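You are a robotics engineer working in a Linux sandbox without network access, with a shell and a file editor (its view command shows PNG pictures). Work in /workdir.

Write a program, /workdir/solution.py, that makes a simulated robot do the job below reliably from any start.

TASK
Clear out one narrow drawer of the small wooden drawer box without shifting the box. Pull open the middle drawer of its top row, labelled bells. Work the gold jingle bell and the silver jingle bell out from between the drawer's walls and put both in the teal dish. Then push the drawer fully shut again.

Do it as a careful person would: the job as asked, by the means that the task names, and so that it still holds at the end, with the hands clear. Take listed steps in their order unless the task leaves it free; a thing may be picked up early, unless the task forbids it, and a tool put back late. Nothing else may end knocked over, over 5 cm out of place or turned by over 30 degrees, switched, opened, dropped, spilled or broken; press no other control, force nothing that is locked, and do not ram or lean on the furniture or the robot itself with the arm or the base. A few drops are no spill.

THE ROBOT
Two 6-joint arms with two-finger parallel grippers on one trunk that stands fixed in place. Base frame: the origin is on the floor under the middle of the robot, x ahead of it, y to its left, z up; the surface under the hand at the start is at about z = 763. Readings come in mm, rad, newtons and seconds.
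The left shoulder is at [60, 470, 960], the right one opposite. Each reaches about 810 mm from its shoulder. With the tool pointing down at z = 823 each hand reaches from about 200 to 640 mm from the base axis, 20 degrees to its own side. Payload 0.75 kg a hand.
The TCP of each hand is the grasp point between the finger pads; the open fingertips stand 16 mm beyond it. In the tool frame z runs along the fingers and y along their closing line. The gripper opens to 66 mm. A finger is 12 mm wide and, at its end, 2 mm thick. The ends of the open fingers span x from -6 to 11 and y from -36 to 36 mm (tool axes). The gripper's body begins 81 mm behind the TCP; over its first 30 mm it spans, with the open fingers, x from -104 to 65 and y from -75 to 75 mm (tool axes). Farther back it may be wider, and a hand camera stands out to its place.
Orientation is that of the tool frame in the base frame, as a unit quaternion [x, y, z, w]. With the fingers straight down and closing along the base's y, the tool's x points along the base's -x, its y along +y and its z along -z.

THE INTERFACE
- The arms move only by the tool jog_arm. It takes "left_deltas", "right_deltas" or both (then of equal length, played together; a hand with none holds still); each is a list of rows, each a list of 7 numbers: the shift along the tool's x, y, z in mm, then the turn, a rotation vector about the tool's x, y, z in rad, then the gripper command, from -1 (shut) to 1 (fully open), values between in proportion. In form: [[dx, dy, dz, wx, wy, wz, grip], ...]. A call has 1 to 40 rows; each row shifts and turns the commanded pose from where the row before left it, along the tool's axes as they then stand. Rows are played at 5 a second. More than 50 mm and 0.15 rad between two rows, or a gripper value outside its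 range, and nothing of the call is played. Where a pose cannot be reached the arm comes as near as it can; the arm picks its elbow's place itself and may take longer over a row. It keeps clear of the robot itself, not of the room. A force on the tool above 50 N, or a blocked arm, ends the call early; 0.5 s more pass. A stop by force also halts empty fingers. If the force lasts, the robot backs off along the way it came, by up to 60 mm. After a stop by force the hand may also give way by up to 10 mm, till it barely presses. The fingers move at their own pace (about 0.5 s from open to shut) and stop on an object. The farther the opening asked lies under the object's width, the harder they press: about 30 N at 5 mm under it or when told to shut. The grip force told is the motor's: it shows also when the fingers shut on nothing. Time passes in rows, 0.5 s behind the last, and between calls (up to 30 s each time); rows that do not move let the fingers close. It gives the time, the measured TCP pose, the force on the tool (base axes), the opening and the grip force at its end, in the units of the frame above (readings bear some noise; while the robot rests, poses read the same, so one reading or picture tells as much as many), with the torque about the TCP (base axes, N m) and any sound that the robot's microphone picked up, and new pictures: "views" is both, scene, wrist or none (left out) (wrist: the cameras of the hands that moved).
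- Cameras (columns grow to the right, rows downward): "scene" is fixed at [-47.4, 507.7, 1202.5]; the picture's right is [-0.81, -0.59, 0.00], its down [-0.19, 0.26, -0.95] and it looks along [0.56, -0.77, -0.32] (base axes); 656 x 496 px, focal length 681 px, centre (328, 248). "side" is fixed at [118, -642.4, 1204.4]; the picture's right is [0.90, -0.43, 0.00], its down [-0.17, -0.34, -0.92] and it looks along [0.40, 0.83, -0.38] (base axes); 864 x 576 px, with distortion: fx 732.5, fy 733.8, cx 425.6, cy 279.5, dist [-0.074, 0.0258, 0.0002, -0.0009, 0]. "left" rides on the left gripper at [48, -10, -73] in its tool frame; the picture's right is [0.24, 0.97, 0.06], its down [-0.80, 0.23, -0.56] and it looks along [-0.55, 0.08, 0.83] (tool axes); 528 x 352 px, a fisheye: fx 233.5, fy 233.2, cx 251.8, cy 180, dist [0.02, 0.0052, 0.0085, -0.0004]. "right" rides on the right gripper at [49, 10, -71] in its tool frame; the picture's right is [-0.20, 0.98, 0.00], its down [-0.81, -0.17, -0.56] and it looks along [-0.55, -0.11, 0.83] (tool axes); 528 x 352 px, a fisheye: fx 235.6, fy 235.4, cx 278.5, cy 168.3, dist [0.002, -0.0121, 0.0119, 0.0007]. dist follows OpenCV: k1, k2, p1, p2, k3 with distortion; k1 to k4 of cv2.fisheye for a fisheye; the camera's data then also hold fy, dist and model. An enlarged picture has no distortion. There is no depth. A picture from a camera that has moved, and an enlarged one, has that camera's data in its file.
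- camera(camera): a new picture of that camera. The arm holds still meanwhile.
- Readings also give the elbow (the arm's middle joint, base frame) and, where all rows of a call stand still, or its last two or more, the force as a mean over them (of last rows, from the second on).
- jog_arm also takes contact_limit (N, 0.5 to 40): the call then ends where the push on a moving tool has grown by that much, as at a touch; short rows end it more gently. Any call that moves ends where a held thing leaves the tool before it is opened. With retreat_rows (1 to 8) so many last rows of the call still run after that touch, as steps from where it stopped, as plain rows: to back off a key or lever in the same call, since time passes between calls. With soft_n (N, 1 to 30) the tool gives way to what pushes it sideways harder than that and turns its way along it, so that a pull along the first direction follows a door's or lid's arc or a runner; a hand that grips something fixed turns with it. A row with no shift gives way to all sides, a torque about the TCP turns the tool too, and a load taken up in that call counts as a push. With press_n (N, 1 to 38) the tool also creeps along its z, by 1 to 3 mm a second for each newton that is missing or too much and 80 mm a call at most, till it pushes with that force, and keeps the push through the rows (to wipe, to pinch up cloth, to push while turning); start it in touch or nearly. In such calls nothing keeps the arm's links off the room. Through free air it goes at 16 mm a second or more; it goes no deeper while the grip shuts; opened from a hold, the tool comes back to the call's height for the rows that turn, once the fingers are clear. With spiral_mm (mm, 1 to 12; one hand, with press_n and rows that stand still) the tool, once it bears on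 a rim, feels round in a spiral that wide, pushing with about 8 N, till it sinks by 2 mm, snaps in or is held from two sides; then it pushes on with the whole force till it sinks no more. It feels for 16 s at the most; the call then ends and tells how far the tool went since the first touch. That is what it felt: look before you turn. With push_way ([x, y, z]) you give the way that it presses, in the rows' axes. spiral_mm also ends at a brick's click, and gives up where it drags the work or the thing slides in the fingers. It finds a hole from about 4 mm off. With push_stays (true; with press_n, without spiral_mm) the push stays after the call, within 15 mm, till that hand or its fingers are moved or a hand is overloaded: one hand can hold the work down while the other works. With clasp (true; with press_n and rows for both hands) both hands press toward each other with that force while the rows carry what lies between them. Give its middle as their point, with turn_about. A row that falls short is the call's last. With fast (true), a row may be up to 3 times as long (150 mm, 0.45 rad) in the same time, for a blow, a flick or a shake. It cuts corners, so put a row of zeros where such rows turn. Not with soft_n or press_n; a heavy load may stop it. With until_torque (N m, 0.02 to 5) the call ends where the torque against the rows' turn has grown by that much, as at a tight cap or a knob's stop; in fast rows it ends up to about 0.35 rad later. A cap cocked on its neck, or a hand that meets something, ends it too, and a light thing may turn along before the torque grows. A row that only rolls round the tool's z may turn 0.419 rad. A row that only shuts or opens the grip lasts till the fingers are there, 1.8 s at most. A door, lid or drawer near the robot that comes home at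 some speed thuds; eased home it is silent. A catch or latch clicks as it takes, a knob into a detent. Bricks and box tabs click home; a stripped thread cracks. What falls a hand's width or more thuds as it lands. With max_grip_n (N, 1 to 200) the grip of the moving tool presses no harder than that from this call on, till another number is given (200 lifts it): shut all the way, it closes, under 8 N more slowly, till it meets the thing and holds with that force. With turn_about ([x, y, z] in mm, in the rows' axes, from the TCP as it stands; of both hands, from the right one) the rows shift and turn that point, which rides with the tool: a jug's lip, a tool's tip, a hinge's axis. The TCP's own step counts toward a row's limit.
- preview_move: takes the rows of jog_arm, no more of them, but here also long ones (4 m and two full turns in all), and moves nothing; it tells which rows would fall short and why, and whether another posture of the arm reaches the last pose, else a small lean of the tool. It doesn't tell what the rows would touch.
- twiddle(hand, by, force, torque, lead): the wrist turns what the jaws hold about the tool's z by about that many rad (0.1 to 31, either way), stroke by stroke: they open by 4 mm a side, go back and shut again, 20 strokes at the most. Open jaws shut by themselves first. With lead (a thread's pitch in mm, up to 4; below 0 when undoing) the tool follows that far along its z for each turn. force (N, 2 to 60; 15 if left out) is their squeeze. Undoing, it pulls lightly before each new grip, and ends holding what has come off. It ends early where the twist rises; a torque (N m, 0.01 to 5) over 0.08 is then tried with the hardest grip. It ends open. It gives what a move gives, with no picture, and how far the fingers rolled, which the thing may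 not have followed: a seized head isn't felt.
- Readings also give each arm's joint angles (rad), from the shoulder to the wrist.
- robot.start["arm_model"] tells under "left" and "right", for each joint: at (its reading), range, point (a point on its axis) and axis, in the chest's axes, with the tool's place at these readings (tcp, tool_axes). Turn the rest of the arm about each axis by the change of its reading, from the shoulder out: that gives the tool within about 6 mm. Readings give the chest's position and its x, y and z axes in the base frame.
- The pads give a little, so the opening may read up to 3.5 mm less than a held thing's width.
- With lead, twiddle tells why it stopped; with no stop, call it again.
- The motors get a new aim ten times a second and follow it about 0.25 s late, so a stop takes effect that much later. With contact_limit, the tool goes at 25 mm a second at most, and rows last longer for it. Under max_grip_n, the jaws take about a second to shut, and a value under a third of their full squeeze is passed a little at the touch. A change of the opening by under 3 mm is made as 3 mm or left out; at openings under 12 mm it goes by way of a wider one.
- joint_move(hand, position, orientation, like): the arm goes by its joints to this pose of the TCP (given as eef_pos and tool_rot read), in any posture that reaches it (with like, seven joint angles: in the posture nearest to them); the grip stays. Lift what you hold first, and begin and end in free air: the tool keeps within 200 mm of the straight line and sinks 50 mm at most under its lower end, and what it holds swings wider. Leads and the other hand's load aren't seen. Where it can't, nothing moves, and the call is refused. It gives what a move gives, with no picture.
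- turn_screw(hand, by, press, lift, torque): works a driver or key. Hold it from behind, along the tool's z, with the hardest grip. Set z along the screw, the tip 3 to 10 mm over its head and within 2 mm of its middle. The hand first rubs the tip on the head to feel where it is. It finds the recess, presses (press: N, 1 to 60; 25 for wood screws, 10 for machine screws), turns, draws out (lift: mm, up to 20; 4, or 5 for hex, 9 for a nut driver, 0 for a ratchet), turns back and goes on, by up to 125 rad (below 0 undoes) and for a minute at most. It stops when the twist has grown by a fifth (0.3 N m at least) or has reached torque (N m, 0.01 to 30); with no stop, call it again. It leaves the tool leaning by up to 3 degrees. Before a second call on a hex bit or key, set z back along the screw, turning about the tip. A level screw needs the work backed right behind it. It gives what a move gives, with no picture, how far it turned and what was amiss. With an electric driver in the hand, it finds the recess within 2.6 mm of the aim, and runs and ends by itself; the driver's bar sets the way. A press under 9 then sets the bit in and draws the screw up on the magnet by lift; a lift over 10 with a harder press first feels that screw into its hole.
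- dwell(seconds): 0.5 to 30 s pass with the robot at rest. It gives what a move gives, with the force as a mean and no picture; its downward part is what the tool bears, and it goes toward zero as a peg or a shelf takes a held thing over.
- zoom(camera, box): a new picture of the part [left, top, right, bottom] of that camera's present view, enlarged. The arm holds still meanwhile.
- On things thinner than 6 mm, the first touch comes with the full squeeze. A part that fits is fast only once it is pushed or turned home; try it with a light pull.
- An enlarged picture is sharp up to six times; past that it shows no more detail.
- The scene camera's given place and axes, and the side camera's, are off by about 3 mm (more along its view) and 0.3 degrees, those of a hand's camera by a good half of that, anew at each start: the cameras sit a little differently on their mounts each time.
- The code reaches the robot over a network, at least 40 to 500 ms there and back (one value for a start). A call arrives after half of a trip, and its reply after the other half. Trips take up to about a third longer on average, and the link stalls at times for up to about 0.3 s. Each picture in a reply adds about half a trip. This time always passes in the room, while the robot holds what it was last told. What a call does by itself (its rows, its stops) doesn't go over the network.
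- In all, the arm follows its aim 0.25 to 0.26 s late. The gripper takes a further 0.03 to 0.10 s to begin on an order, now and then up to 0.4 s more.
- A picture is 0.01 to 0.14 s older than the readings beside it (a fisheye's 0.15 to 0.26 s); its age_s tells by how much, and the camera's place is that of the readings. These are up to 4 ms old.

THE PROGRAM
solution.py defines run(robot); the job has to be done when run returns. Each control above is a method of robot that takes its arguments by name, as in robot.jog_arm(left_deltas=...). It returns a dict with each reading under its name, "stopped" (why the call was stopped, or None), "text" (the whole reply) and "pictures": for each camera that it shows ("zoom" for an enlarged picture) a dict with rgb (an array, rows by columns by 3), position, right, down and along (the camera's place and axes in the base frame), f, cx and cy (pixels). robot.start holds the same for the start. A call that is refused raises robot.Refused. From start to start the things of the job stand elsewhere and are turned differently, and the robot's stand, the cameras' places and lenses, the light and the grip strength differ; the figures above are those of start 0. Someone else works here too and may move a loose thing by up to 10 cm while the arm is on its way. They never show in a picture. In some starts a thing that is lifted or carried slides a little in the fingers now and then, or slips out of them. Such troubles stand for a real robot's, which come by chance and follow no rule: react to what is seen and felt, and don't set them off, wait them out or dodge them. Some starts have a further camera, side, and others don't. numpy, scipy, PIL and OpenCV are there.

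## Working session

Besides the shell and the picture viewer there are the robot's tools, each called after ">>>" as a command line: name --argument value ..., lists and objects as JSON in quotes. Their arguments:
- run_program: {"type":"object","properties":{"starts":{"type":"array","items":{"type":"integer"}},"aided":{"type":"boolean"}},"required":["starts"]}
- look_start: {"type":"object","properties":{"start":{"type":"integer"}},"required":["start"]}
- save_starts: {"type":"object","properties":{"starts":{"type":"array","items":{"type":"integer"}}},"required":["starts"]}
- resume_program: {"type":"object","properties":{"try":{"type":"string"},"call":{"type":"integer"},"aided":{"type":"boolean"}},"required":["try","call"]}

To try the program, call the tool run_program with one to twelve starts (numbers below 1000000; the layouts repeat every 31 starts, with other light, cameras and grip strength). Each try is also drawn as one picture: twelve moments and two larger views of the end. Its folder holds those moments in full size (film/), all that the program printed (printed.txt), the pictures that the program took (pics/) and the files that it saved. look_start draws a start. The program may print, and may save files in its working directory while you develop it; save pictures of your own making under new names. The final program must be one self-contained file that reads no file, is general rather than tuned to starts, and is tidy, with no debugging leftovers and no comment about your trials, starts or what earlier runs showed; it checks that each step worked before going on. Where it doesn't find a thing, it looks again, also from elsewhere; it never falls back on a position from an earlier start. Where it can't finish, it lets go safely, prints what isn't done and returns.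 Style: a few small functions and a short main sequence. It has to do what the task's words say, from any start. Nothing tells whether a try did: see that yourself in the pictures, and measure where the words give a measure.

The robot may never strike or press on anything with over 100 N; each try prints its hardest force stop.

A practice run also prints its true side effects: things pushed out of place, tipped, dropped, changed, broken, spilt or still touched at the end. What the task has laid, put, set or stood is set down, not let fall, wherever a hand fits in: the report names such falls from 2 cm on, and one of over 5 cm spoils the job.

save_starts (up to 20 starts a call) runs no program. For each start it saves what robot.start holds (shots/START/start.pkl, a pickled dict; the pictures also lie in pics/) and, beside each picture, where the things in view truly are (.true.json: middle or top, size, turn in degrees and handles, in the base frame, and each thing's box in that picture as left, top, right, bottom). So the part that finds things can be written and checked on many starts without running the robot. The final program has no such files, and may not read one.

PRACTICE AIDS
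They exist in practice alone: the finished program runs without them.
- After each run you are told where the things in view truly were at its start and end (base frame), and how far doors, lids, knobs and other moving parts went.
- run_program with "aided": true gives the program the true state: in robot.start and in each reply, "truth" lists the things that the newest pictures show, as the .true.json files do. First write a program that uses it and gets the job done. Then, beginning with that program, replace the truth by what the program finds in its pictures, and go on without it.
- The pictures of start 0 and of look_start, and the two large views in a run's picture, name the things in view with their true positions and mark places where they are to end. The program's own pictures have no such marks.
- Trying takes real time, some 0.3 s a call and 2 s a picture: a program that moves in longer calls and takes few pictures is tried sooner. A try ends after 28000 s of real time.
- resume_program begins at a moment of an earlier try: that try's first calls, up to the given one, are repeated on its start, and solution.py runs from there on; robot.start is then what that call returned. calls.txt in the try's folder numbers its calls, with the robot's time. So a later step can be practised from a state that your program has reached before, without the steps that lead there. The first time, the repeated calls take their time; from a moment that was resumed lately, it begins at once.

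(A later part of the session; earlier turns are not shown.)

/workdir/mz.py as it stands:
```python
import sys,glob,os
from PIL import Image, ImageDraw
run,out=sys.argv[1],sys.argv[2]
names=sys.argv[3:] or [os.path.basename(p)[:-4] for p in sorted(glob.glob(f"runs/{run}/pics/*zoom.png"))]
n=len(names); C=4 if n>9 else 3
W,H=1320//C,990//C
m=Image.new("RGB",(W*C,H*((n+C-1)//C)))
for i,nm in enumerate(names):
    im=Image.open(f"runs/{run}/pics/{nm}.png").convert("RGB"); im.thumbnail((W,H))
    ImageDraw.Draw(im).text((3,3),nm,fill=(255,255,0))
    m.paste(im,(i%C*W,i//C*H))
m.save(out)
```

```bash
cd /workdir && python mz.py 039_start7018 v/z7018.png && python mz.py 039_start6229 v/z6229.png; ls runs/039_start7018/pics | grep zoom | wc -l; ls runs/039_start6229/pics | grep zoom | wc -l; head -c 1500 runs/039_start7018/calls.txt
```

```text
32
24
1 2.2 s jog_arm
2 4.4 s jog_arm
3 4.5 s camera
4 6.0 s jog_arm
5 6.1 s camera
6 8.2 s jog_arm
7 8.3 s camera
8 10.4 s jog_arm
9 10.6 s camera
10 12.7 s jog_arm
11 12.8 s camera
12 14.9 s jog_arm
13 15.0 s camera
14 19.0 s jog_arm
15 22.2 s jog_arm
16 22.3 s camera
17 24.4 s jog_arm
18 24.5 s camera
19 26.6 s jog_arm
20 26.7 s camera
21 28.9 s jog_arm
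22 28.9 s camera
23 30.9 s jog_arm
24 31.0 s camera
25 33.7 s jog_arm
26 33.8 s camera
27 39.1 s jog_arm
28 42.5 s jog_arm
29 42.6 s camera
30 45.8 s jog_arm
31 50.2 s jog_arm
32 52.2 s jog_arm
33 53.6 s jog_arm
34 55.2 s jog_arm
35 60.0 s jog_arm
36 61.9 s jog_arm
37 62.0 s camera
38 63.7 s jog_arm
39 64.7 s jog_arm
40 65.9 s jog_arm
41 67.7 s jog_arm
42 70.3 s jog_arm
43 73.5 s jog_arm
44 74.9 s jog_arm
45 78.9 s jog_arm
46 80.0 s jog_arm
47 81.2 s jog_arm
48 82.8 s jog_arm
49 84.4 s jog_arm
50 86.0 s jog_arm
51 87.8 s jog_arm
52 89.3 s jog_arm
53 92.3 s jog_arm
54 95.5 s jog_arm
55 98.9 s jog_arm
56 99.0 s camera
57 102.3 s jog_arm
58 105.7 s jog_arm
59 105.8 s camera
60 110.8 s jog_arm
61 110.9 s camera
62 112.7 s jog_arm
63 112.8 s camera
64 114.3 s jog_arm
65 114.4 s camera
66 116.2 s jog_arm
67 116.2 s camera
68 118.8 s jog_arm
69 118.9 s camera
70 120.7 s jog_arm
71 120.8 s camera
72 125.3 s jog_arm
73 129.7 s jog_arm
74 129.8 s camera
75 131.4 s jog_arm
76 131.4 s camera
77 136.0 s jog_arm
78 139.4 s jog_arm
79 139.5 s camera
80 144.0 s jog_arm
81 144.1 s camera
82 144.3 s zoom
83 146.9 s jog_arm
84 147.0 s camera
85 147
```

View /workdir/v/z7018.png

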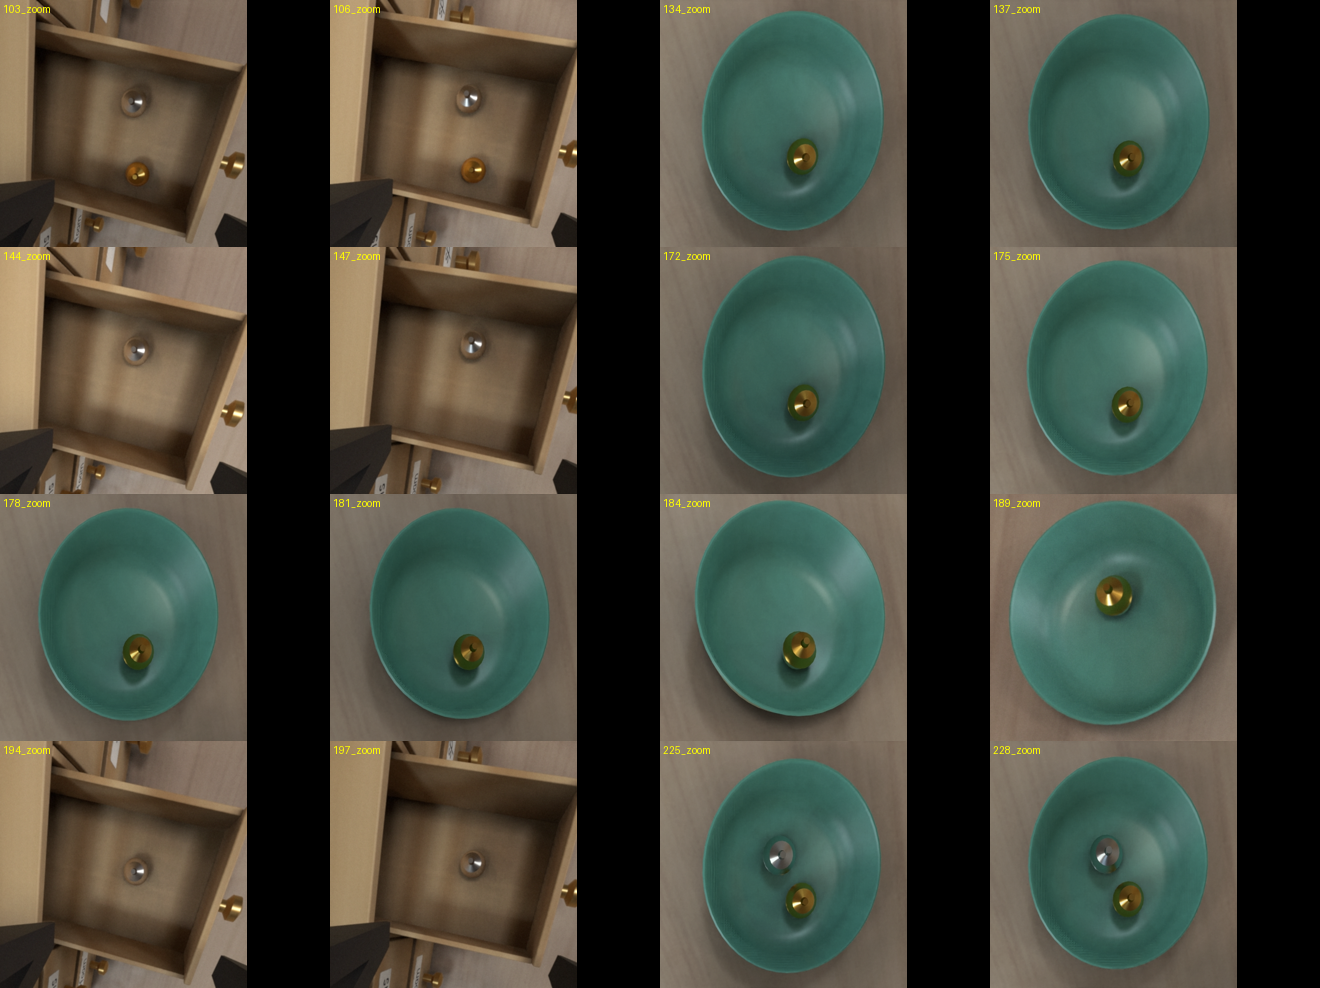

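View /workdir/v/z6229.png

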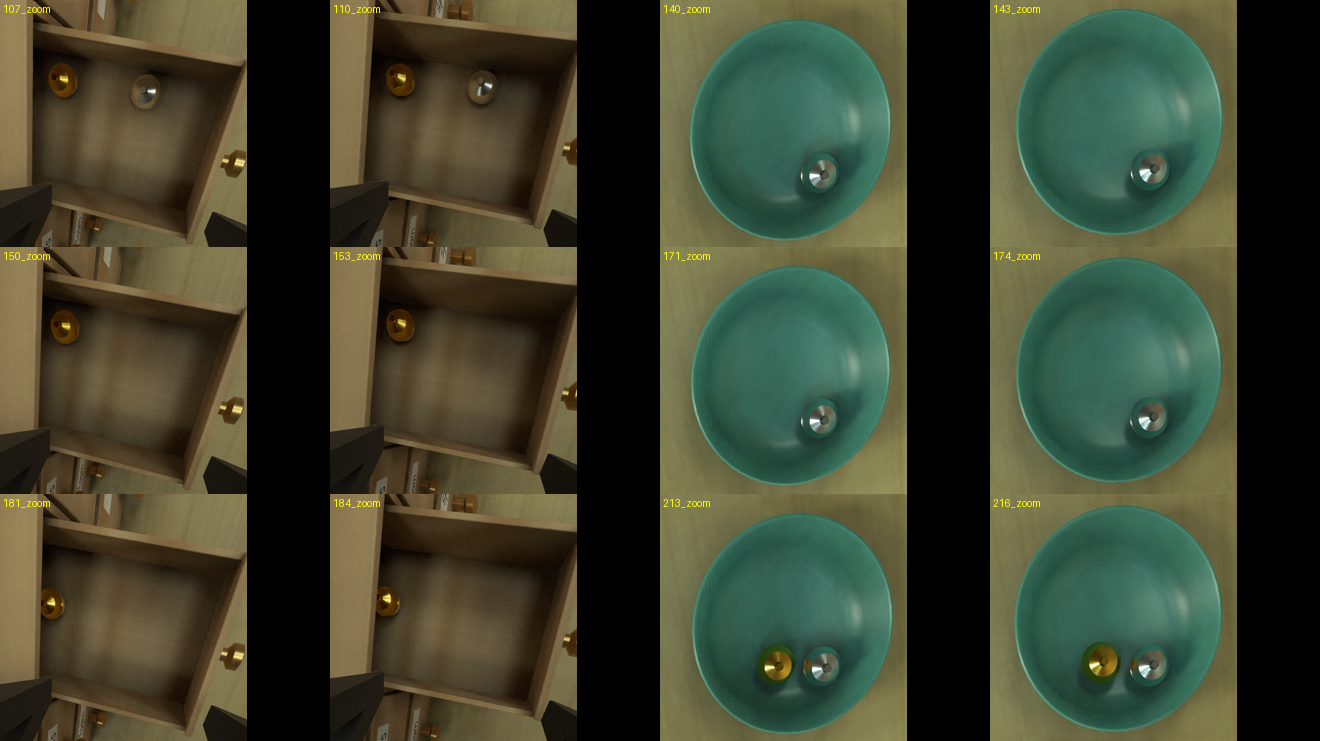

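>>> run_program --starts '[7038,7039,7040,7041,7042,7043,7044,7045,7046,7048,7050,7051]'

```text
start 7038: the program ran to its end; ended at 337 s after 179 calls; force stops 0; side effects: none; picture: runs/040_start7038/film.png
truly, at the start (base frame, mm): bells drawer middle [603.0, 139.0, 843.0], slid to 0.0 (shut 0.0, open 95.0); sorting dish middle [429.0, 20.0, 772.0], turned 121.0 degrees; small drawer box middle [613.0, 139.0, 822.0], turned -91.0 degrees; twine drawer middle [602.0, 46.0, 843.0], slid to 0.0 (shut 0.0, open 95.0); buttons drawer middle [605.0, 233.0, 843.0], slid to 0.0 (shut 0.0, open 95.0); spare drawer middle [602.0, 46.0, 782.0], slid to 0.0 (shut 0.0, open 95.0); foam drawer middle [605.0, 233.0, 782.0], slid to 0.0 (shut 0.0, open 95.0); gems drawer middle [603.0, 139.0, 782.0], slid to 0.0 (shut 0.0, open 95.0); enamel dot backing film middle [628.0, 344.0, 759.0], turned -98.0 degrees; cocoa card middle [617.0, -313.0, 766.0], turned -89.0 degrees; ink pad lid middle [706.0, -159.0, 771.0], turned -74.0 degrees; blue pulpboard tag middle [615.0, 461.0, 759.0], turned -124.0 degrees; cream pulpboard tag middle [565.0, 530.0, 759.0], turned -78.0 degrees
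truly, at the end (base frame, mm): bells drawer middle [605.0, 139.0, 843.0], slid to 0.0 (shut 0.0, open 95.0); jingle bell middle [423.0, 9.0, 771.0], turned 21.0 degrees; sorting dish middle [429.0, 20.0, 772.0], turned 121.0 degrees; jingle bell middle [428.0, 40.0, 771.0], turned 28.0 degrees; small drawer box middle [615.0, 139.0, 822.0], turned -91.0 degrees; cream pulpboard tag middle [565.0, 530.0, 759.0], turned -78.0 degrees; buttons drawer middle [607.0, 233.0, 843.0], slid to 0.0 (shut 0.0, open 95.0); blue pulpboard tag middle [615.0, 461.0, 759.0], turned -124.0 degrees
truly, parts that move: bells drawer slides from 0 (shut) to 95 (open) mm: 0 at the start, 0 to 93.9 on the way, 0 at the end; twine drawer slides from 0 (shut) to 95 (open) mm: 0 at the start, 0 to 0 on the way, 0 at the end; buttons drawer slides from 0 (shut) to 95 (open) mm: 0 at the start, 0 to 0 on the way, 0 at the end; spare drawer slides from 0 (shut) to 95 (open) mm: 0 at the start, 0 to 0 on the way, 0 at the end; foam drawer slides from 0 (shut) to 95 (open) mm: 0 at the start, 0 to 0 on the way, 0 at the end; gems drawer slides from 0 (shut) to 95 (open) mm: 0 at the start, 0 to 0 on the way, 0 at the end; stamp press lid turns from 0 (shut) to 186 (open) degrees: -1.2 at the start, -1.2 to -1.2 on the way, -1.2 at the end; press crank turns from 0 (shut) to 1080 (open) degrees: 0 at the start, 0 to 0 on the way, 0 at the end

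start 7039: the program ran to its end; ended at 375 s after 181 calls; force stops 0; side effects: none; picture: runs/040_start7039/film.png
truly, at the start (base frame, mm): bells drawer middle [544.0, 49.0, 842.0], slid to 0.0 (shut 0.0, open 95.0); sorting dish middle [376.0, -124.0, 770.0], turned -73.0 degrees; small drawer box middle [553.0, 50.0, 822.0], turned -85.0 degrees; twine spool middle [527.0, -29.0, 845.0], turned -85.0 degrees; twine drawer middle [551.0, -44.0, 842.0], slid to 0.0 (shut 0.0, open 95.0); spare drawer middle [551.0, -44.0, 781.0], slid to 0.0 (shut 0.0, open 95.0); gems drawer middle [544.0, 49.0, 781.0], slid to 0.0 (shut 0.0, open 95.0); buttons drawer middle [536.0, 142.0, 842.0], slid to 0.0 (shut 0.0, open 95.0); foam drawer middle [536.0, 142.0, 781.0], slid to 0.0 (shut 0.0, open 95.0); ink pad lid middle [650.0, -244.0, 770.0], turned -70.0 degrees; cream pulpboard tag middle [404.0, 425.0, 758.0], turned -47.0 degrees; cocoa card middle [574.0, -405.0, 766.0], turned -84.0 degrees
truly, at the end (base frame, mm): bells drawer middle [543.0, 49.0, 842.0], slid to 0.0 (shut 0.0, open 95.0); jingle bell middle [377.0, -138.0, 770.0], turned 22.0 degrees; sorting dish middle [376.0, -124.0, 770.0], turned -73.0 degrees; jingle bell middle [399.0, -136.0, 771.0], turned 150.0 degrees; small drawer box middle [553.0, 50.0, 822.0], turned -85.0 degrees; cream pulpboard tag middle [404.0, 425.0, 758.0], turned -47.0 degrees; blue pulpboard tag middle [443.0, 349.0, 758.0], turned -111.0 degrees; large enamel dot middle [418.0, 282.0, 760.0], turned -70.0 degrees; large enamel dot middle [429.0, 286.0, 760.0], turned -70.0 degrees; small enamel dot middle [422.0, 272.0, 760.0], turned -70.0 degrees; large enamel dot middle [440.0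, 290.0, 760.0], turned -70.0 degrees; large enamel dot middle [450.0, 294.0, 760.0], turned -70.0 degrees; enamel dot backing film middle [449.0, 263.0, 758.0], turned -70.0 degrees; small enamel dot middle [434.0, 238.0, 760.0], turned -70.0 degrees; cocoa card middle [574.0, -405.0, 766.0], turned -84.0 degrees; pull tab middle [603.0, -480.0, 765.0], slid to 0.0 (shut 0.0, open 12.0)
truly, parts that move: bells drawer slides from 0 (shut) to 95 (open) mm: 0 at the start, 0 to 94.9 on the way, 0 at the end; twine drawer slides from 0 (shut) to 95 (open) mm: 0 at the start, 0 to 0 on the way, 0 at the end; spare drawer slides from 0 (shut) to 95 (open) mm: 0 at the start, 0 to 0 on the way, 0 at the end; gems drawer slides from 0 (shut) to 95 (open) mm: 0 at the start, 0 to 0 on the way, 0 at the end; buttons drawer slides from 0 (shut) to 95 (open) mm: 0 at the start, 0 to 0 on the way, 0 at the end; foam drawer slides from 0 (shut) to 95 (open) mm: 0 at the start, 0 to 0 on the way, 0 at the end; pull tab slides from 0 (shut) to 12 (open) mm: 0 at the start, 0 to 0 on the way, 0 at the end; press crank turns from 0 (shut) to 1080 (open) degrees: 0 at the start, 0 to 0 on the way, 0 at the end

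start 7040: the program ran to its end; ended at 339 s after 169 calls; force stops 0; side effects: none; picture: runs/040_start7040/film.png
truly, at the start (base frame, mm): bells drawer middle [571.0, -10.0, 844.0], slid to 0.0 (shut 0.0, open 95.0); sorting dish middle [381.0, -120.0, 773.0], turned -62.0 degrees; small drawer box middle [581.0, -11.0, 823.0], turned -92.0 degrees; twine spool middle [546.0, -86.0, 845.0], turned -92.0 degrees; twine drawer middle [568.0, -104.0, 844.0], slid to 0.0 (shut 0.0, open 95.0); buttons drawer middle [575.0, 83.0, 844.0], slid to 0.0 (shut 0.0, open 95.0); spare drawer middle [568.0, -104.0, 783.0], slid to 0.0 (shut 0.0, open 95.0); foam drawer middle [575.0, 83.0, 783.0], slid to 0.0 (shut 0.0, open 95.0); gems drawer middle [571.0, -10.0, 783.0], slid to 0.0 (shut 0.0, open 95.0); blue pulpboard tag middle [512.0, 277.0, 760.0], turned -93.0 degrees
truly, at the end (base frame, mm): bells drawer middle [571.0, -10.0, 844.0], slid to 0.0 (shut 0.0, open 95.0); jingle bell middle [371.0, -114.0, 773.0], turned -66.0 degrees; sorting dish middle [381.0, -120.0, 773.0], turned -62.0 degrees; jingle bell middle [391.0, -134.0, 773.0], turned -81.0 degrees; small drawer box middle [581.0, -11.0, 823.0], turned -92.0 degrees; blue pulpboard tag middle [512.0, 277.0, 760.0], turned -93.0 degrees; cocoa card middle [573.0, -463.0, 767.0], turned -90.0 degrees; cream pulpboard tag middle [601.0, 383.0, 760.0], turned -107.0 degrees; pull tab middle [594.0, -541.0, 767.0], slid to 0.0 (shut 0.0, open 12.0)
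truly, parts that move: bells drawer slides from 0 (shut) to 95 (open) mm: 0 at the start, 0 to 95 on the way, 0 at the end; twine drawer slides from 0 (shut) to 95 (open) mm: 0 at the start, 0 to 0 on the way, 0 at the end; buttons drawer slides from 0 (shut) to 95 (open) mm: 0 at the start, 0 to 0 on the way, 0 at the end; spare drawer slides from 0 (shut) to 95 (open) mm: 0 at the start, 0 to 0 on the way, 0 at the end; foam drawer slides from 0 (shut) to 95 (open) mm: 0 at the start, 0 to 0 on the way, 0 at the end; gems drawer slides from 0 (shut) to 95 (open) mm: 0 at the start, 0 to 0 on the way, 0 at the end; pull tab slides from 0 (shut) to 12 (open) mm: 0 at the start, 0 to 0 on the way, 0 at the end; press crank turns from 0 (shut) to 1080 (open) degrees: 0 at the start, 0 to 0 on the way, 0 at the end

start 7041: the program ran to its end; ended at 373 s after 171 calls; force stops 0; side effects: none; picture: runs/040_start7041/film.png
truly, at the start (base frame, mm): bells drawer middle [598.0, -27.0, 852.0], slid to 0.0 (shut 0.0, open 95.0); sorting dish middle [421.0, -217.0, 780.0], turned -161.0 degrees; small drawer box middle [608.0, -27.0, 831.0], turned -89.0 degrees; twine drawer middle [600.0, -120.0, 852.0], slid to 0.0 (shut 0.0, open 95.0); spare drawer middle [600.0, -120.0, 791.0], slid to 0.0 (shut 0.0, open 95.0); buttons drawer middle [596.0, 67.0, 852.0], slid to 0.0 (shut 0.0, open 95.0); gems drawer middle [598.0, -27.0, 791.0], slid to 0.0 (shut 0.0, open 95.0); enamel dot backing film middle [548.0, 204.0, 767.0], turned -102.0 degrees; blue pulpboard tag middle [501.0, 293.0, 768.0], turned -82.0 degrees; foam drawer middle [596.0, 67.0, 791.0], slid to 0.0 (shut 0.0, open 95.0)
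truly, at the end (base frame, mm): bells drawer middle [598.0, -26.0, 852.0], slid to 0.2 (shut 0.0, open 95.0); jingle bell middle [421.0, -203.0, 780.0], turned 40.0 degrees; sorting dish middle [421.0, -217.0, 780.0], turned -161.0 degrees; jingle bell middle [425.0, -228.0, 780.0], turned -142.0 degrees; small drawer box middle [608.0, -26.0, 831.0], turned -89.0 degrees; blue pulpboard tag middle [501.0, 293.0, 768.0], turned -82.0 degrees; large enamel dot middle [532.0, 236.0, 770.0], turned -102.0 degrees; cream pulpboard tag middle [596.0, 332.0, 768.0], turned -80.0 degrees; large enamel dot middle [543.0, 233.0, 770.0], turned -102.0 degrees; enamel dot backing film middle [548.0, 204.0, 767.0], turned -102.0 degrees; cocoa card middle [627.0, -479.0, 775.0], turned -87.0 degrees
truly, parts that move: bells drawer slides from 0 (shut) to 95 (open) mm: 0 at the start, 0 to 93.9 on the way, 0.2 at the end; twine drawer slides from 0 (shut) to 95 (open) mm: 0 at the start, 0 to 0 on the way, 0 at the end; spare drawer slides from 0 (shut) to 95 (open) mm: 0 at the start, 0 to 0 on the way, 0 at the end; buttons drawer slides from 0 (shut) to 95 (open) mm: 0 at the start, 0 to 0 on the way, 0 at the end; gems drawer slides from 0 (shut) to 95 (open) mm: 0 at the start, 0 to 0 on the way, 0 at the end; foam drawer slides from 0 (shut) to 95 (open) mm: 0 at the start, 0 to 0 on the way, 0 at the end; press crank turns from 0 (shut) to 1080 (open) degrees: 0 at the start, 0 to 0 on the way, 0 at the end; stamp press lid turns from 0 (shut) to 186 (open) degrees: -1.2 at the start, -1.2 to -1.2 on the way, -1.2 at the end

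start 7042: the program ran to its end; ended at 337 s after 163 calls; force stops 0; side effects: none; picture: runs/040_start7042/film.png
truly, at the start (base frame, mm): bells drawer middle [539.0, -86.0, 836.0], slid to 0.0 (shut 0.0, open 95.0); sorting dish middle [354.0, -251.0, 764.0], turned 12.0 degrees; small drawer box middle [549.0, -87.0, 816.0], turned -96.0 degrees; twine spool middle [508.0, -159.0, 838.0], turned -96.0 degrees; twine drawer middle [529.0, -179.0, 836.0], slid to 0.0 (shut 0.0, open 95.0); buttons drawer middle [549.0, 7.0, 836.0], slid to 0.0 (shut 0.0, open 95.0); enamel dot backing film middle [483.0, 147.0, 752.0], turned -105.0 degrees; spare drawer middle [529.0, -179.0, 775.0], slid to 0.0 (shut 0.0, open 95.0); foam drawer middle [549.0, 7.0, 775.0], slid to 0.0 (shut 0.0, open 95.0); gems drawer middle [539.0, -86.0, 775.0], slid to 0.0 (shut 0.0, open 95.0); blue pulpboard tag middle [510.0, 231.0, 752.0], turned -94.0 degrees; cream pulpboard tag middle [497.0, 287.0, 752.0], turned -105.0 degrees; ink pad lid middle [613.0, -392.0, 764.0], turned -80.0 degrees
truly, at the end (base frame, mm): bells drawer middle [539.0, -86.0, 836.0], slid to 0.0 (shut 0.0, open 95.0); jingle bell middle [368.0, -253.0, 764.0], turned -38.0 degrees; sorting dish middle [354.0, -251.0, 764.0], turned 12.0 degrees; jingle bell middle [338.0, -250.0, 764.0], turned -64.0 degrees; small drawer box middle [549.0, -87.0, 816.0], turned -96.0 degrees; cocoa card middle [509.0, -538.0, 760.0], turned -94.0 degrees; cream pulpboard tag middle [497.0, 287.0, 752.0], turned -105.0 degrees; twine spool middle [508.0, -159.0, 838.0], turned -96.0 degrees; twine drawer middle [529.0, -178.0, 836.0], slid to 0.0 (shut 0.0, open 95.0); blue pulpboard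 tag middle [510.0, 231.0, 752.0], turned -94.0 degrees; pull tab middle [524.0, -617.0, 759.0], slid to 0.0 (shut 0.0, open 12.0); large enamel dot middle [469.0, 180.0, 754.0], turned -105.0 degrees; large enamel dot middle [480.0, 177.0, 754.0], turned -105.0 degrees; ink pad lid middle [613.0, -392.0, 764.0], turned -80.0 degrees; small enamel dot middle [464.0, 160.0, 754.0], turned -105.0 degrees; spare drawer middle [529.0, -178.0, 775.0], slid to 0.0 (shut 0.0, open 95.0)
truly, parts that move: bells drawer slides from 0 (shut) to 95 (open) mm: 0 at the start, 0 to 94.2 on the way, 0 at the end; twine drawer slides from 0 (shut) to 95 (open) mm: 0 at the start, 0 to 0 on the way, 0 at the end; buttons drawer slides from 0 (shut) to 95 (open) mm: 0 at the start, 0 to 0 on the way, 0 at the end; spare drawer slides from 0 (shut) to 95 (open) mm: 0 at the start, 0 to 0 on the way, 0 at the end; foam drawer slides from 0 (shut) to 95 (open) mm: 0 at the start, 0 to 0 on the way, 0 at the end; gems drawer slides from 0 (shut) to 95 (open) mm: 0 at the start, 0 to 0 on the way, 0 at the end; pull tab slides from 0 (shut) to 12 (open) mm: 0 at the start, 0 to 0 on the way, 0 at the end; stamp press lid turns from 0 (shut) to 186 (open) degrees: -1.2 at the start, -1.2 to -1.2 on the way, -1.2 at the end

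start 7043: the program ran to its end; ended at 360 s after 165 calls; force stops 0; side effects: none; picture: runs/040_start7043/film.png
truly, at the start (base frame, mm): bells drawer middle [526.0, -70.0, 842.0], slid to 0.0 (shut 0.0, open 95.0); sorting dish middle [336.0, -168.0, 771.0], turned -59.0 degrees; small drawer box middle [536.0, -71.0, 822.0], turned -95.0 degrees; buttons drawer middle [535.0, 23.0, 842.0], slid to 0.0 (shut 0.0, open 95.0); twine drawer middle [517.0, -163.0, 842.0], slid to 0.0 (shut 0.0, open 95.0); foam drawer middle [535.0, 23.0, 781.0], slid to 0.0 (shut 0.0, open 95.0); enamel dot backing film middle [488.0, 172.0, 758.0], turned -107.0 degrees; large enamel dot middle [474.0, 205.0, 760.0], turned -107.0 degrees; large enamel dot middle [485.0, 202.0, 760.0], turned -107.0 degrees; spare drawer middle [517.0, -163.0, 781.0], slid to 0.0 (shut 0.0, open 95.0); large enamel dot middle [496.0, 198.0, 760.0], turned -107.0 degrees; large enamel dot middle [507.0, 195.0, 760.0], turned -107.0 degrees; gems drawer middle [526.0, -70.0, 781.0], slid to 0.0 (shut 0.0, open 95.0); ink pad lid middle [604.0, -375.0, 771.0], turned -79.0 degrees; cocoa card middle [502.0, -522.0, 766.0], turned -93.0 degrees; blue pulpboard tag middle [526.0, 253.0, 759.0], turned -56.0 degrees
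truly, at the end (base frame, mm): bells drawer middle [526.0, -69.0, 842.0], slid to 0.0 (shut 0.0, open 95.0); jingle bell middle [340.0, -183.0, 771.0], turned 10.0 degrees; sorting dish middle [336.0, -168.0, 771.0], turned -59.0 degrees; jingle bell middle [325.0, -160.0, 771.0], turned 52.0 degrees; small drawer box middle [536.0, -70.0, 822.0], turned -95.0 degrees; cream pulpboard tag middle [461.0, 320.0, 759.0], turned -104.0 degrees; cocoa card middle [502.0, -522.0, 766.0], turned -93.0 degrees; twine spool middle [496.0, -143.0, 845.0], turned -95.0 degrees; twine drawer middle [517.0, -162.0, 842.0], slid to 0.0 (shut 0.0, open 95.0); pull tab middle [519.0, -600.0, 766.0], slid to -0.0 (shut 0.0, open 12.0); large enamel dot middle [474.0, 205.0, 760.0], turned -107.0 degrees; blue pulpboard tag middle [526.0, 253.0, 759.0], turned -56.0 degrees; large enamel dot middle [485.0, 202.0, 760.0], turned -107.0 degrees; ink pad lid middle [604.0, -375.0, 771.0], turned -79.0 degrees; glass craft mat middle [574.0, -540.0, 761.0], turned -95.0 degrees; large enamel dot middle [496.0, 198.0, 760.0], turned -107.0 degrees
truly, parts that move: bells drawer slides from 0 (shut) to 95 (open) mm: 0 at the start, 0 to 95 on the way, 0 at the end; buttons drawer slides from 0 (shut) to 95 (open) mm: 0 at the start, 0 to 0 on the way, 0 at the end; twine drawer slides from 0 (shut) to 95 (open) mm: 0 at the start, 0 to 0 on the way, 0 at the end; foam drawer slides from 0 (shut) to 95 (open) mm: 0 at the start, 0 to 0 on the way, 0 at the end; spare drawer slides from 0 (shut) to 95 (open) mm: 0 at the start, 0 to 0 on the way, 0 at the end; gems drawer slides from 0 (shut) to 95 (open) mm: 0 at the start, 0 to 0 on the way, 0 at the end; press crank turns from 0 (shut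) to 1080 (open) degrees: 0 at the start, 0 to 0 on the way, 0 at the end; pull tab slides from 0 (shut) to 12 (open) mm: -0 at the start, -0 to -0 on the way, -0 at the end

start 7044: the program ran to its end; ended at 377 s after 186 calls; force stops 0; side effects: none; picture: runs/040_start7044/film.png
truly, at the start (base frame, mm): bells drawer middle [589.0, 25.0, 850.0], slid to 0.0 (shut 0.0, open 95.0); sorting dish middle [402.0, -106.0, 778.0], turned 109.0 degrees; small drawer box middle [599.0, 25.0, 829.0], turned -92.0 degrees; twine drawer middle [586.0, -68.0, 850.0], slid to 0.0 (shut 0.0, open 95.0); buttons drawer middle [592.0, 118.0, 850.0], slid to 0.0 (shut 0.0, open 95.0); spare drawer middle [586.0, -68.0, 789.0], slid to 0.0 (shut 0.0, open 95.0); foam drawer middle [592.0, 118.0, 789.0], slid to 0.0 (shut 0.0, open 95.0); gems drawer middle [589.0, 25.0, 789.0], slid to 0.0 (shut 0.0, open 95.0); enamel dot backing film middle [578.0, 242.0, 766.0], turned -124.0 degrees; cream pulpboard tag middle [522.0, 370.0, 766.0], turned -90.0 degrees; blue pulpboard tag middle [604.0, 334.0, 766.0], turned -102.0 degrees; ink pad lid middle [687.0, -275.0, 778.0], turned -75.0 degrees
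truly, at the end (base frame, mm): bells drawer middle [589.0, 24.0, 850.0], slid to 0.0 (shut 0.0, open 95.0); jingle bell middle [394.0, -96.0, 778.0], turned -128.0 degrees; sorting dish middle [402.0, -106.0, 778.0], turned 109.0 degrees; jingle bell middle [414.0, -121.0, 778.0], turned 94.0 degrees; small drawer box middle [598.0, 24.0, 829.0], turned -91.0 degrees; cream pulpboard tag middle [522.0, 370.0, 766.0], turned -90.0 degrees; cocoa card middle [596.0, -428.0, 773.0], turned -90.0 degrees; blue pulpboard tag middle [604.0, 334.0, 766.0], turned -102.0 degrees; enamel dot backing film middle [578.0, 242.0, 766.0], turned -124.0 degrees
truly, parts that move: bells drawer slides from 0 (shut) to 95 (open) mm: 0 at the start, 0 to 93.6 on the way, 0 at the end; twine drawer slides from 0 (shut) to 95 (open) mm: 0 at the start, 0 to 0 on the way, 0 at the end; buttons drawer slides from 0 (shut) to 95 (open) mm: 0 at the start, 0 to 0 on the way, 0 at the end; spare drawer slides from 0 (shut) to 95 (open) mm: 0 at the start, 0 to 0 on the way, 0 at the end; foam drawer slides from 0 (shut) to 95 (open) mm: 0 at the start, 0 to 0 on the way, 0 at the end; gems drawer slides from 0 (shut) to 95 (open) mm: 0 at the start, 0 to 0 on the way, 0 at the end; pull tab slides from 0 (shut) to 12 (open) mm: -0 at the start, -0 to -0 on the way, -0 at the end; press crank turns from 0 (shut) to 1080 (open) degrees: 0 at the start, 0 to 0 on the way, 0 at the end

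start 7045: the program ran to its end; ended at 371 s after 171 calls; force stops 0; side effects: none; picture: runs/040_start7045/film.png
truly, at the start (base frame, mm): bells drawer middle [514.0, -56.0, 836.0], slid to 0.0 (shut 0.0, open 95.0); sorting dish middle [304.0, -232.0, 764.0], turned -140.0 degrees; small drawer box middle [524.0, -56.0, 815.0], turned -95.0 degrees; ink pad lid middle [596.0, -360.0, 764.0], turned -78.0 degrees; buttons drawer middle [522.0, 37.0, 836.0], slid to 0.0 (shut 0.0, open 95.0); twine drawer middle [507.0, -149.0, 836.0], slid to 0.0 (shut 0.0, open 95.0); cocoa card middle [497.0, -508.0, 759.0], turned -93.0 degrees; glass craft mat middle [569.0, -525.0, 755.0], turned -95.0 degrees; ink pad middle [633.0, -483.0, 766.0], turned -91.0 degrees; foam drawer middle [522.0, 37.0, 775.0], slid to 0.0 (shut 0.0, open 95.0); spare drawer middle [507.0, -149.0, 775.0], slid to 0.0 (shut 0.0, open 95.0); pull tab middle [514.0, -586.0, 759.0], slid to -0.0 (shut 0.0, open 12.0); gems drawer middle [514.0, -56.0, 775.0], slid to 0.0 (shut 0.0, open 95.0); white plastic tub middle [741.0, -308.0, 802.0], turned -97.0 degrees; paper coffee filter middle [741.0, -308.0, 799.0], turned -95.0 degrees; enamel dot backing film middle [533.0, 171.0, 752.0], turned -99.0 degrees
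truly, at the end (base frame, mm): bells drawer middle [514.0, -55.0, 836.0], slid to 0.0 (shut 0.0, open 95.0); jingle bell middle [292.0, -243.0, 764.0], turned -73.0 degrees; sorting dish middle [304.0, -232.0, 764.0], turned -140.0 degrees; jingle bell middle [308.0, -218.0, 764.0], turned 162.0 degrees; small drawer box middle [524.0, -56.0, 815.0], turned -94.0 degrees; cocoa card middle [497.0, -508.0, 759.0], turned -93.0 degrees; blue pulpboard tag middle [456.0, 283.0, 752.0], turned -135.0 degrees; pull tab middle [514.0, -586.0, 759.0], slid to -0.0 (shut 0.0, open 12.0); twine drawer middle [507.0, -148.0, 836.0], slid to 0.0 (shut 0.0, open 95.0); twine spool middle [485.0, -130.0, 837.0], turned -94.0 degrees; cream pulpboard tag middle [550.0, 318.0, 752.0], turned -100.0 degrees; glass craft mat middle [569.0, -525.0, 755.0], turned -95.0 degrees; clear stamp block middle [495.0, -655.0, 765.0], turned -94.0 degrees; ink pad lid middle [596.0, -360.0, 764.0], turned -78.0 degrees; large enamel dot middle [515.0, 202.0, 754.0], turned -99.0 degrees; large enamel dot middle [526.0, 200.0, 754.0], turned -99.0 degrees
truly, parts that move: bells drawer slides from 0 (shut) to 95 (open) mm: 0 at the start, 0 to 94.5 on the way, 0 at the end; buttons drawer slides from 0 (shut) to 95 (open) mm: 0 at the start, 0 to 0 on the way, 0 at the end; twine drawer slides from 0 (shut) to 95 (open) mm: 0 at the start, 0 to 0 on the way, 0 at the end; foam drawer slides from 0 (shut) to 95 (open) mm: 0 at the start, 0 to 0 on the way, 0 at the end; spare drawer slides from 0 (shut) to 95 (open) mm: 0 at the start, 0 to 0 on the way, 0 at the end; pull tab slides from 0 (shut) to 12 (open) mm: -0 at the start, -0 to -0 on the way, -0 at the end; gems drawer slides from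 0 (shut) to 95 (open) mm: 0 at the start, 0 to 0 on the way, 0 at the end; stamp press lid turns from 0 (shut) to 186 (open) degrees: -1.2 at the start, -1.2 to -1.2 on the way, -1.2 at the end

start 7046: the program ran to its end; ended at 482 s after 222 calls; force stops 0; side effects: none; picture: runs/040_start7046/film.png
truly, at the start (base frame, mm): bells drawer middle [511.0, 38.0, 835.0], slid to 0.0 (shut 0.0, open 95.0); sorting dish middle [364.0, -84.0, 764.0], turned -78.0 degrees; small drawer box middle [521.0, 38.0, 814.0], turned -87.0 degrees; buttons drawer middle [506.0, 131.0, 835.0], slid to 0.0 (shut 0.0, open 95.0); enamel dot backing film middle [454.0, 250.0, 751.0], turned -78.0 degrees; blue pulpboard tag middle [405.0, 330.0, 751.0], turned -56.0 degrees; foam drawer middle [506.0, 131.0, 774.0], slid to 0.0 (shut 0.0, open 95.0); press crank middle [684.0, 257.0, 883.0], turned to 0.0 degrees (shut 0.0, open 1080.0); cream pulpboard tag middle [499.0, 394.0, 751.0], turned -136.0 degrees; gems drawer middle [511.0, 38.0, 774.0], slid to 0.0 (shut 0.0, open 95.0); twine spool middle [493.0, -40.0, 836.0], turned -87.0 degrees; twine drawer middle [517.0, -56.0, 835.0], slid to 0.0 (shut 0.0, open 95.0); spare drawer middle [517.0, -56.0, 774.0], slid to 0.0 (shut 0.0, open 95.0); upper roller middle [788.0, 296.0, 808.0], turned to 0.0 degrees (shut 0.0, open 360.0); embossing press middle [787.0, 295.0, 843.0], turned -69.0 degrees; stamp press lid middle [675.0, -2.0, 762.0], turned to -1.2 degrees (shut 0.0, open 186.0)
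truly, at the end (base frame, mm): bells drawer middle [511.0, 37.0, 835.0], slid to 0.0 (shut 0.0, open 95.0); jingle bell middle [375.0, -101.0, 765.0], turned -88.0 degrees; sorting dish middle [364.0, -84.0, 764.0], turned -78.0 degrees; jingle bell middle [361.0, -72.0, 764.0], turned -157.0 degrees; small drawer box middle [521.0, 37.0, 814.0], turned -86.0 degrees; blue pulpboard tag middle [405.0, 330.0, 751.0], turned -56.0 degrees; large enamel dot middle [426.0, 273.0, 753.0], turned -78.0 degrees; large enamel dot middle [437.0, 275.0, 753.0], turned -78.0 degrees; large enamel dot middle [448.0, 277.0, 753.0], turned -78.0 degrees; cream pulpboard tag middle [499.0, 394.0, 751.0], turned -136.0 degrees; enamel dot backing film middle [454.0, 250.0, 751.0], turned -78.0 degrees; cocoa card middle [557.0, -413.0, 758.0], turned -85.0 degrees; buttons drawer middle [505.0, 130.0, 835.0], slid to 0.0 (shut 0.0, open 95.0); pull tab middle [585.0, -488.0, 758.0], slid to 0.0 (shut 0.0, open 12.0)
truly, parts that move: bells drawer slides from 0 (shut) to 95 (open) mm: 0 at the start, 0 to 94.1 on the way, 0 at the end; buttons drawer slides from 0 (shut) to 95 (open) mm: 0 at the start, 0 to 0 on the way, 0 at the end; foam drawer slides from 0 (shut) to 95 (open) mm: 0 at the start, 0 to 0 on the way, 0 at the end; press crank turns from 0 (shut) to 1080 (open) degrees: 0 at the start, 0 to 0 on the way, 0 at the end; gems drawer slides from 0 (shut) to 95 (open) mm: 0 at the start, 0 to 0 on the way, 0 at the end; twine drawer slides from 0 (shut) to 95 (open) mm: 0 at the start, 0 to 0 on the way, 0 at the end; spare drawer slides from 0 (shut) to 95 (open) mm: 0 at the start, 0 to 0 on the way, 0 at the end; upper roller turns from 0 (shut) to 360 (open) degrees: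 0 at the start, 0 to 0 on the way, 0 at the end

start 7048: the program ran to its end; ended at 317 s after 174 calls; force stops 0; side effects: none; picture: runs/040_start7048/film.png
truly, at the start (base frame, mm): bells drawer middle [628.0, -65.0, 845.0], slid to 0.0 (shut 0.0, open 95.0); sorting dish middle [434.0, -176.0, 775.0], turned -69.0 degrees; small drawer box middle [638.0, -66.0, 825.0], turned -94.0 degrees; twine spool middle [600.0, -139.0, 848.0], turned -94.0 degrees; twine drawer middle [622.0, -158.0, 845.0], slid to 0.0 (shut 0.0, open 95.0); spare drawer middle [622.0, -158.0, 784.0], slid to 0.0 (shut 0.0, open 95.0); buttons drawer middle [635.0, 28.0, 845.0], slid to 0.0 (shut 0.0, open 95.0); gems drawer middle [628.0, -65.0, 784.0], slid to 0.0 (shut 0.0, open 95.0); blue pulpboard tag middle [564.0, 237.0, 762.0], turned -142.0 degrees; foam drawer middle [635.0, 28.0, 784.0], slid to 0.0 (shut 0.0, open 95.0); cocoa card middle [616.0, -518.0, 769.0], turned -92.0 degrees; ink pad lid middle [714.0, -368.0, 774.0], turned -77.0 degrees; enamel dot backing film middle [613.0, 154.0, 761.0], turned -121.0 degrees; cream pulpboard tag middle [580.0, 333.0, 762.0], turned -59.0 degrees; glass craft mat middle [689.0, -534.0, 764.0], turned -94.0 degrees; pull tab middle [635.0, -596.0, 769.0], slid to 0.0 (shut 0.0, open 12.0)
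truly, at the end (base frame, mm): bells drawer middle [628.0, -65.0, 845.0], slid to 0.0 (shut 0.0, open 95.0); jingle bell middle [433.0, -161.0, 774.0], turned 105.0 degrees; sorting dish middle [434.0, -176.0, 775.0], turned -69.0 degrees; jingle bell middle [442.0, -190.0, 774.0], turned 42.0 degrees; small drawer box middle [638.0, -66.0, 825.0], turned -94.0 degrees; cream pulpboard tag middle [580.0, 333.0, 762.0], turned -59.0 degrees; blue pulpboard tag middle [564.0, 237.0, 762.0], turned -142.0 degrees; cocoa card middle [616.0, -518.0, 769.0], turned -92.0 degrees
truly, parts that move: bells drawer slides from 0 (shut) to 95 (open) mm: 0 at the start, 0 to 94.3 on the way, 0 at the end; twine drawer slides from 0 (shut) to 95 (open) mm: 0 at the start, 0 to 0 on the way, 0 at the end; spare drawer slides from 0 (shut) to 95 (open) mm: 0 at the start, 0 to 0 on the way, 0 at the end; buttons drawer slides from 0 (shut) to 95 (open) mm: 0 at the start, 0 to 0 on the way, 0 at the end; gems drawer slides from 0 (shut) to 95 (open) mm: 0 at the start, 0 to 0 on the way, 0 at the end; foam drawer slides from 0 (shut) to 95 (open) mm: 0 at the start, 0 to 0 on the way, 0 at the end; pull tab slides from 0 (shut) to 12 (open) mm: 0 at the start, 0 to 0 on the way, 0 at the end; press crank turns from 0 (shut) to 1080 (open) degrees: 0 at the start, 0 to 0 on the way, 0 at the end

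start 7050: the program ran to its end; ended at 391 s after 193 calls; force stops 0; side effects: none; picture: runs/040_start7050/film.png
truly, at the start (base frame, mm): bells drawer middle [550.0, 31.0, 839.0], slid to 0.0 (shut 0.0, open 95.0); sorting dish middle [370.0, -140.0, 767.0], turned 50.0 degrees; small drawer box middle [560.0, 32.0, 818.0], turned -85.0 degrees; buttons drawer middle [542.0, 124.0, 839.0], slid to 0.0 (shut 0.0, open 95.0); twine drawer middle [558.0, -62.0, 839.0], slid to 0.0 (shut 0.0, open 95.0); foam drawer middle [542.0, 124.0, 778.0], slid to 0.0 (shut 0.0, open 95.0); gems drawer middle [550.0, 31.0, 778.0], slid to 0.0 (shut 0.0, open 95.0); spare drawer middle [558.0, -62.0, 778.0], slid to 0.0 (shut 0.0, open 95.0); enamel dot backing film middle [541.0, 245.0, 755.0], turned -136.0 degrees
truly, at the end (base frame, mm): bells drawer middle [550.0, 31.0, 839.0], slid to 0.0 (shut 0.0, open 95.0); jingle bell middle [385.0, -152.0, 766.0], turned -47.0 degrees; sorting dish middle [370.0, -140.0, 767.0], turned 50.0 degrees; jingle bell middle [359.0, -150.0, 766.0], turned -31.0 degrees; small drawer box middle [560.0, 32.0, 818.0], turned -85.0 degrees; cream pulpboard tag middle [522.0, 431.0, 755.0], turned -103.0 degrees; blue pulpboard tag middle [516.0, 359.0, 755.0], turned -62.0 degrees; enamel dot backing film middle [541.0, 245.0, 755.0], turned -136.0 degrees; cocoa card middle [607.0, -418.0, 762.0], turned -83.0 degrees; buttons drawer middle [542.0, 124.0, 839.0], slid to 0.0 (shut 0.0, open 95.0)
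truly, parts that move: bells drawer slides from 0 (shut) to 95 (open) mm: 0 at the start, 0 to 95 on the way, 0 at the end; buttons drawer slides from 0 (shut) to 95 (open) mm: 0 at the start, 0 to 0 on the way, 0 at the end; twine drawer slides from 0 (shut) to 95 (open) mm: 0 at the start, 0 to 0 on the way, 0 at the end; foam drawer slides from 0 (shut) to 95 (open) mm: 0 at the start, 0 to 0 on the way, 0 at the end; gems drawer slides from 0 (shut) to 95 (open) mm: 0 at the start, 0 to 0 on the way, 0 at the end; spare drawer slides from 0 (shut) to 95 (open) mm: 0 at the start, 0 to 0 on the way, 0 at the end; stamp press lid turns from 0 (shut) to 186 (open) degrees: -1.2 at the start, -1.2 to -1.2 on the way, -1.2 at the end; press crank turns from 0 (shut) to 1080 (open) degrees: 0 at the start, 0 to 0 on the way, 0 at the end

start 7051: the program ran to its end; ended at 389 s after 178 calls; force stops 0; side effects: none; picture: runs/040_start7051/film.png
truly, at the start (base frame, mm): bells drawer middle [532.0, 25.0, 839.0], slid to 0.0 (shut 0.0, open 95.0); sorting dish middle [375.0, -100.0, 768.0], turned -163.0 degrees; small drawer box middle [542.0, 25.0, 818.0], turned -90.0 degrees; twine spool middle [510.0, -51.0, 841.0], turned -90.0 degrees; twine drawer middle [533.0, -68.0, 839.0], slid to 0.0 (shut 0.0, open 95.0); spare drawer middle [533.0, -68.0, 778.0], slid to 0.0 (shut 0.0, open 95.0); buttons drawer middle [532.0, 119.0, 839.0], slid to 0.0 (shut 0.0, open 95.0); gems drawer middle [532.0, 25.0, 778.0], slid to 0.0 (shut 0.0, open 95.0)
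truly, at the end (base frame, mm): bells drawer middle [532.0, 25.0, 839.0], slid to 0.0 (shut 0.0, open 95.0); jingle bell middle [390.0, -105.0, 767.0], turned 155.0 degrees; sorting dish middle [375.0, -100.0, 768.0], turned -163.0 degrees; jingle bell middle [374.0, -85.0, 767.0], turned -48.0 degrees; small drawer box middle [542.0, 25.0, 818.0], turned -90.0 degrees; cream pulpboard tag middle [478.0, 419.0, 755.0], turned -50.0 degrees; blue pulpboard tag middle [469.0, 333.0, 755.0], turned -88.0 degrees; large enamel dot middle [424.0, 262.0, 757.0], turned -89.0 degrees; large enamel dot middle [436.0, 262.0, 757.0], turned -89.0 degrees; large enamel dot middle [447.0, 263.0, 757.0], turned -89.0 degrees; large enamel dot middle [459.0, 263.0, 757.0], turned -89.0 degrees; enamel dot backing film middle [447.0, 235.0, 755.0], turned -89.0 degrees; cocoa card middle [553.0, -427.0, 762.0], turned -88.0 degrees; pull tab middle [577.0, -503.0, 762.0], slid to 0.0 (shut 0.0, open 12.0); clear stamp block middle [564.0, -574.0, 768.0], turned -89.0 degrees; buttons drawer middle [531.0, 118.0, 839.0], slid to 0.1 (shut 0.0, open 95.0)
truly, parts that move: bells drawer slides from 0 (shut) to 95 (open) mm: 0 at the start, 0 to 93.4 on the way, 0 at the end; twine drawer slides from 0 (shut) to 95 (open) mm: 0 at the start, 0 to 0 on the way, 0 at the end; spare drawer slides from 0 (shut) to 95 (open) mm: 0 at the start, 0 to 0 on the way, 0 at the end; buttons drawer slides from 0 (shut) to 95 (open) mm: 0 at the start, 0 to 0.1 on the way, 0.1 at the end; gems drawer slides from 0 (shut) to 95 (open) mm: 0 at the start, 0 to 0 on the way, 0 at the end; pull tab slides from 0 (shut) to 12 (open) mm: 0 at the start, 0 to 0 on the way, 0 at the end; foam drawer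 slides from 0 (shut) to 95 (open) mm: 0 at the start, 0 to 0 on the way, 0 at the end; stamp press lid turns from 0 (shut) to 186 (open) degrees: -1.2 at the start, -1.2 to -1.2 on the way, -1.2 at the end
```

```bash
cd /workdir && wc -c runs/039_*/printed.txt runs/040_*/printed.txt | tail -30; python mz.py 040_start7046 v/z7046.png
```

```text
0 runs/039_start6219/printed.txt
0 runs/039_start6220/printed.txt
0 runs/039_start6222/printed.txt
0 runs/039_start6223/printed.txt
0 runs/039_start6224/printed.txt
0 runs/039_start6225/printed.txt
0 runs/039_start6229/printed.txt
0 runs/039_start7006/printed.txt
0 runs/039_start7016/printed.txt
0 runs/039_start7018/printed.txt
0 runs/039_start7022/printed.txt
0 runs/039_start7023/printed.txt
0 runs/040_start7038/printed.txt
0 runs/040_start7039/printed.txt
0 runs/040_start7040/printed.txt
0 runs/040_start7041/printed.txt
0 runs/040_start7042/printed.txt
0 runs/040_start7043/printed.txt
0 runs/040_start7044/printed.txt
0 runs/040_start7045/printed.txt
0 runs/040_start7046/printed.txt
0 runs/040_start7048/printed.txt
0 runs/040_start7050/printed.txt
0 runs/040_start7051/printed.txt
0 total
```

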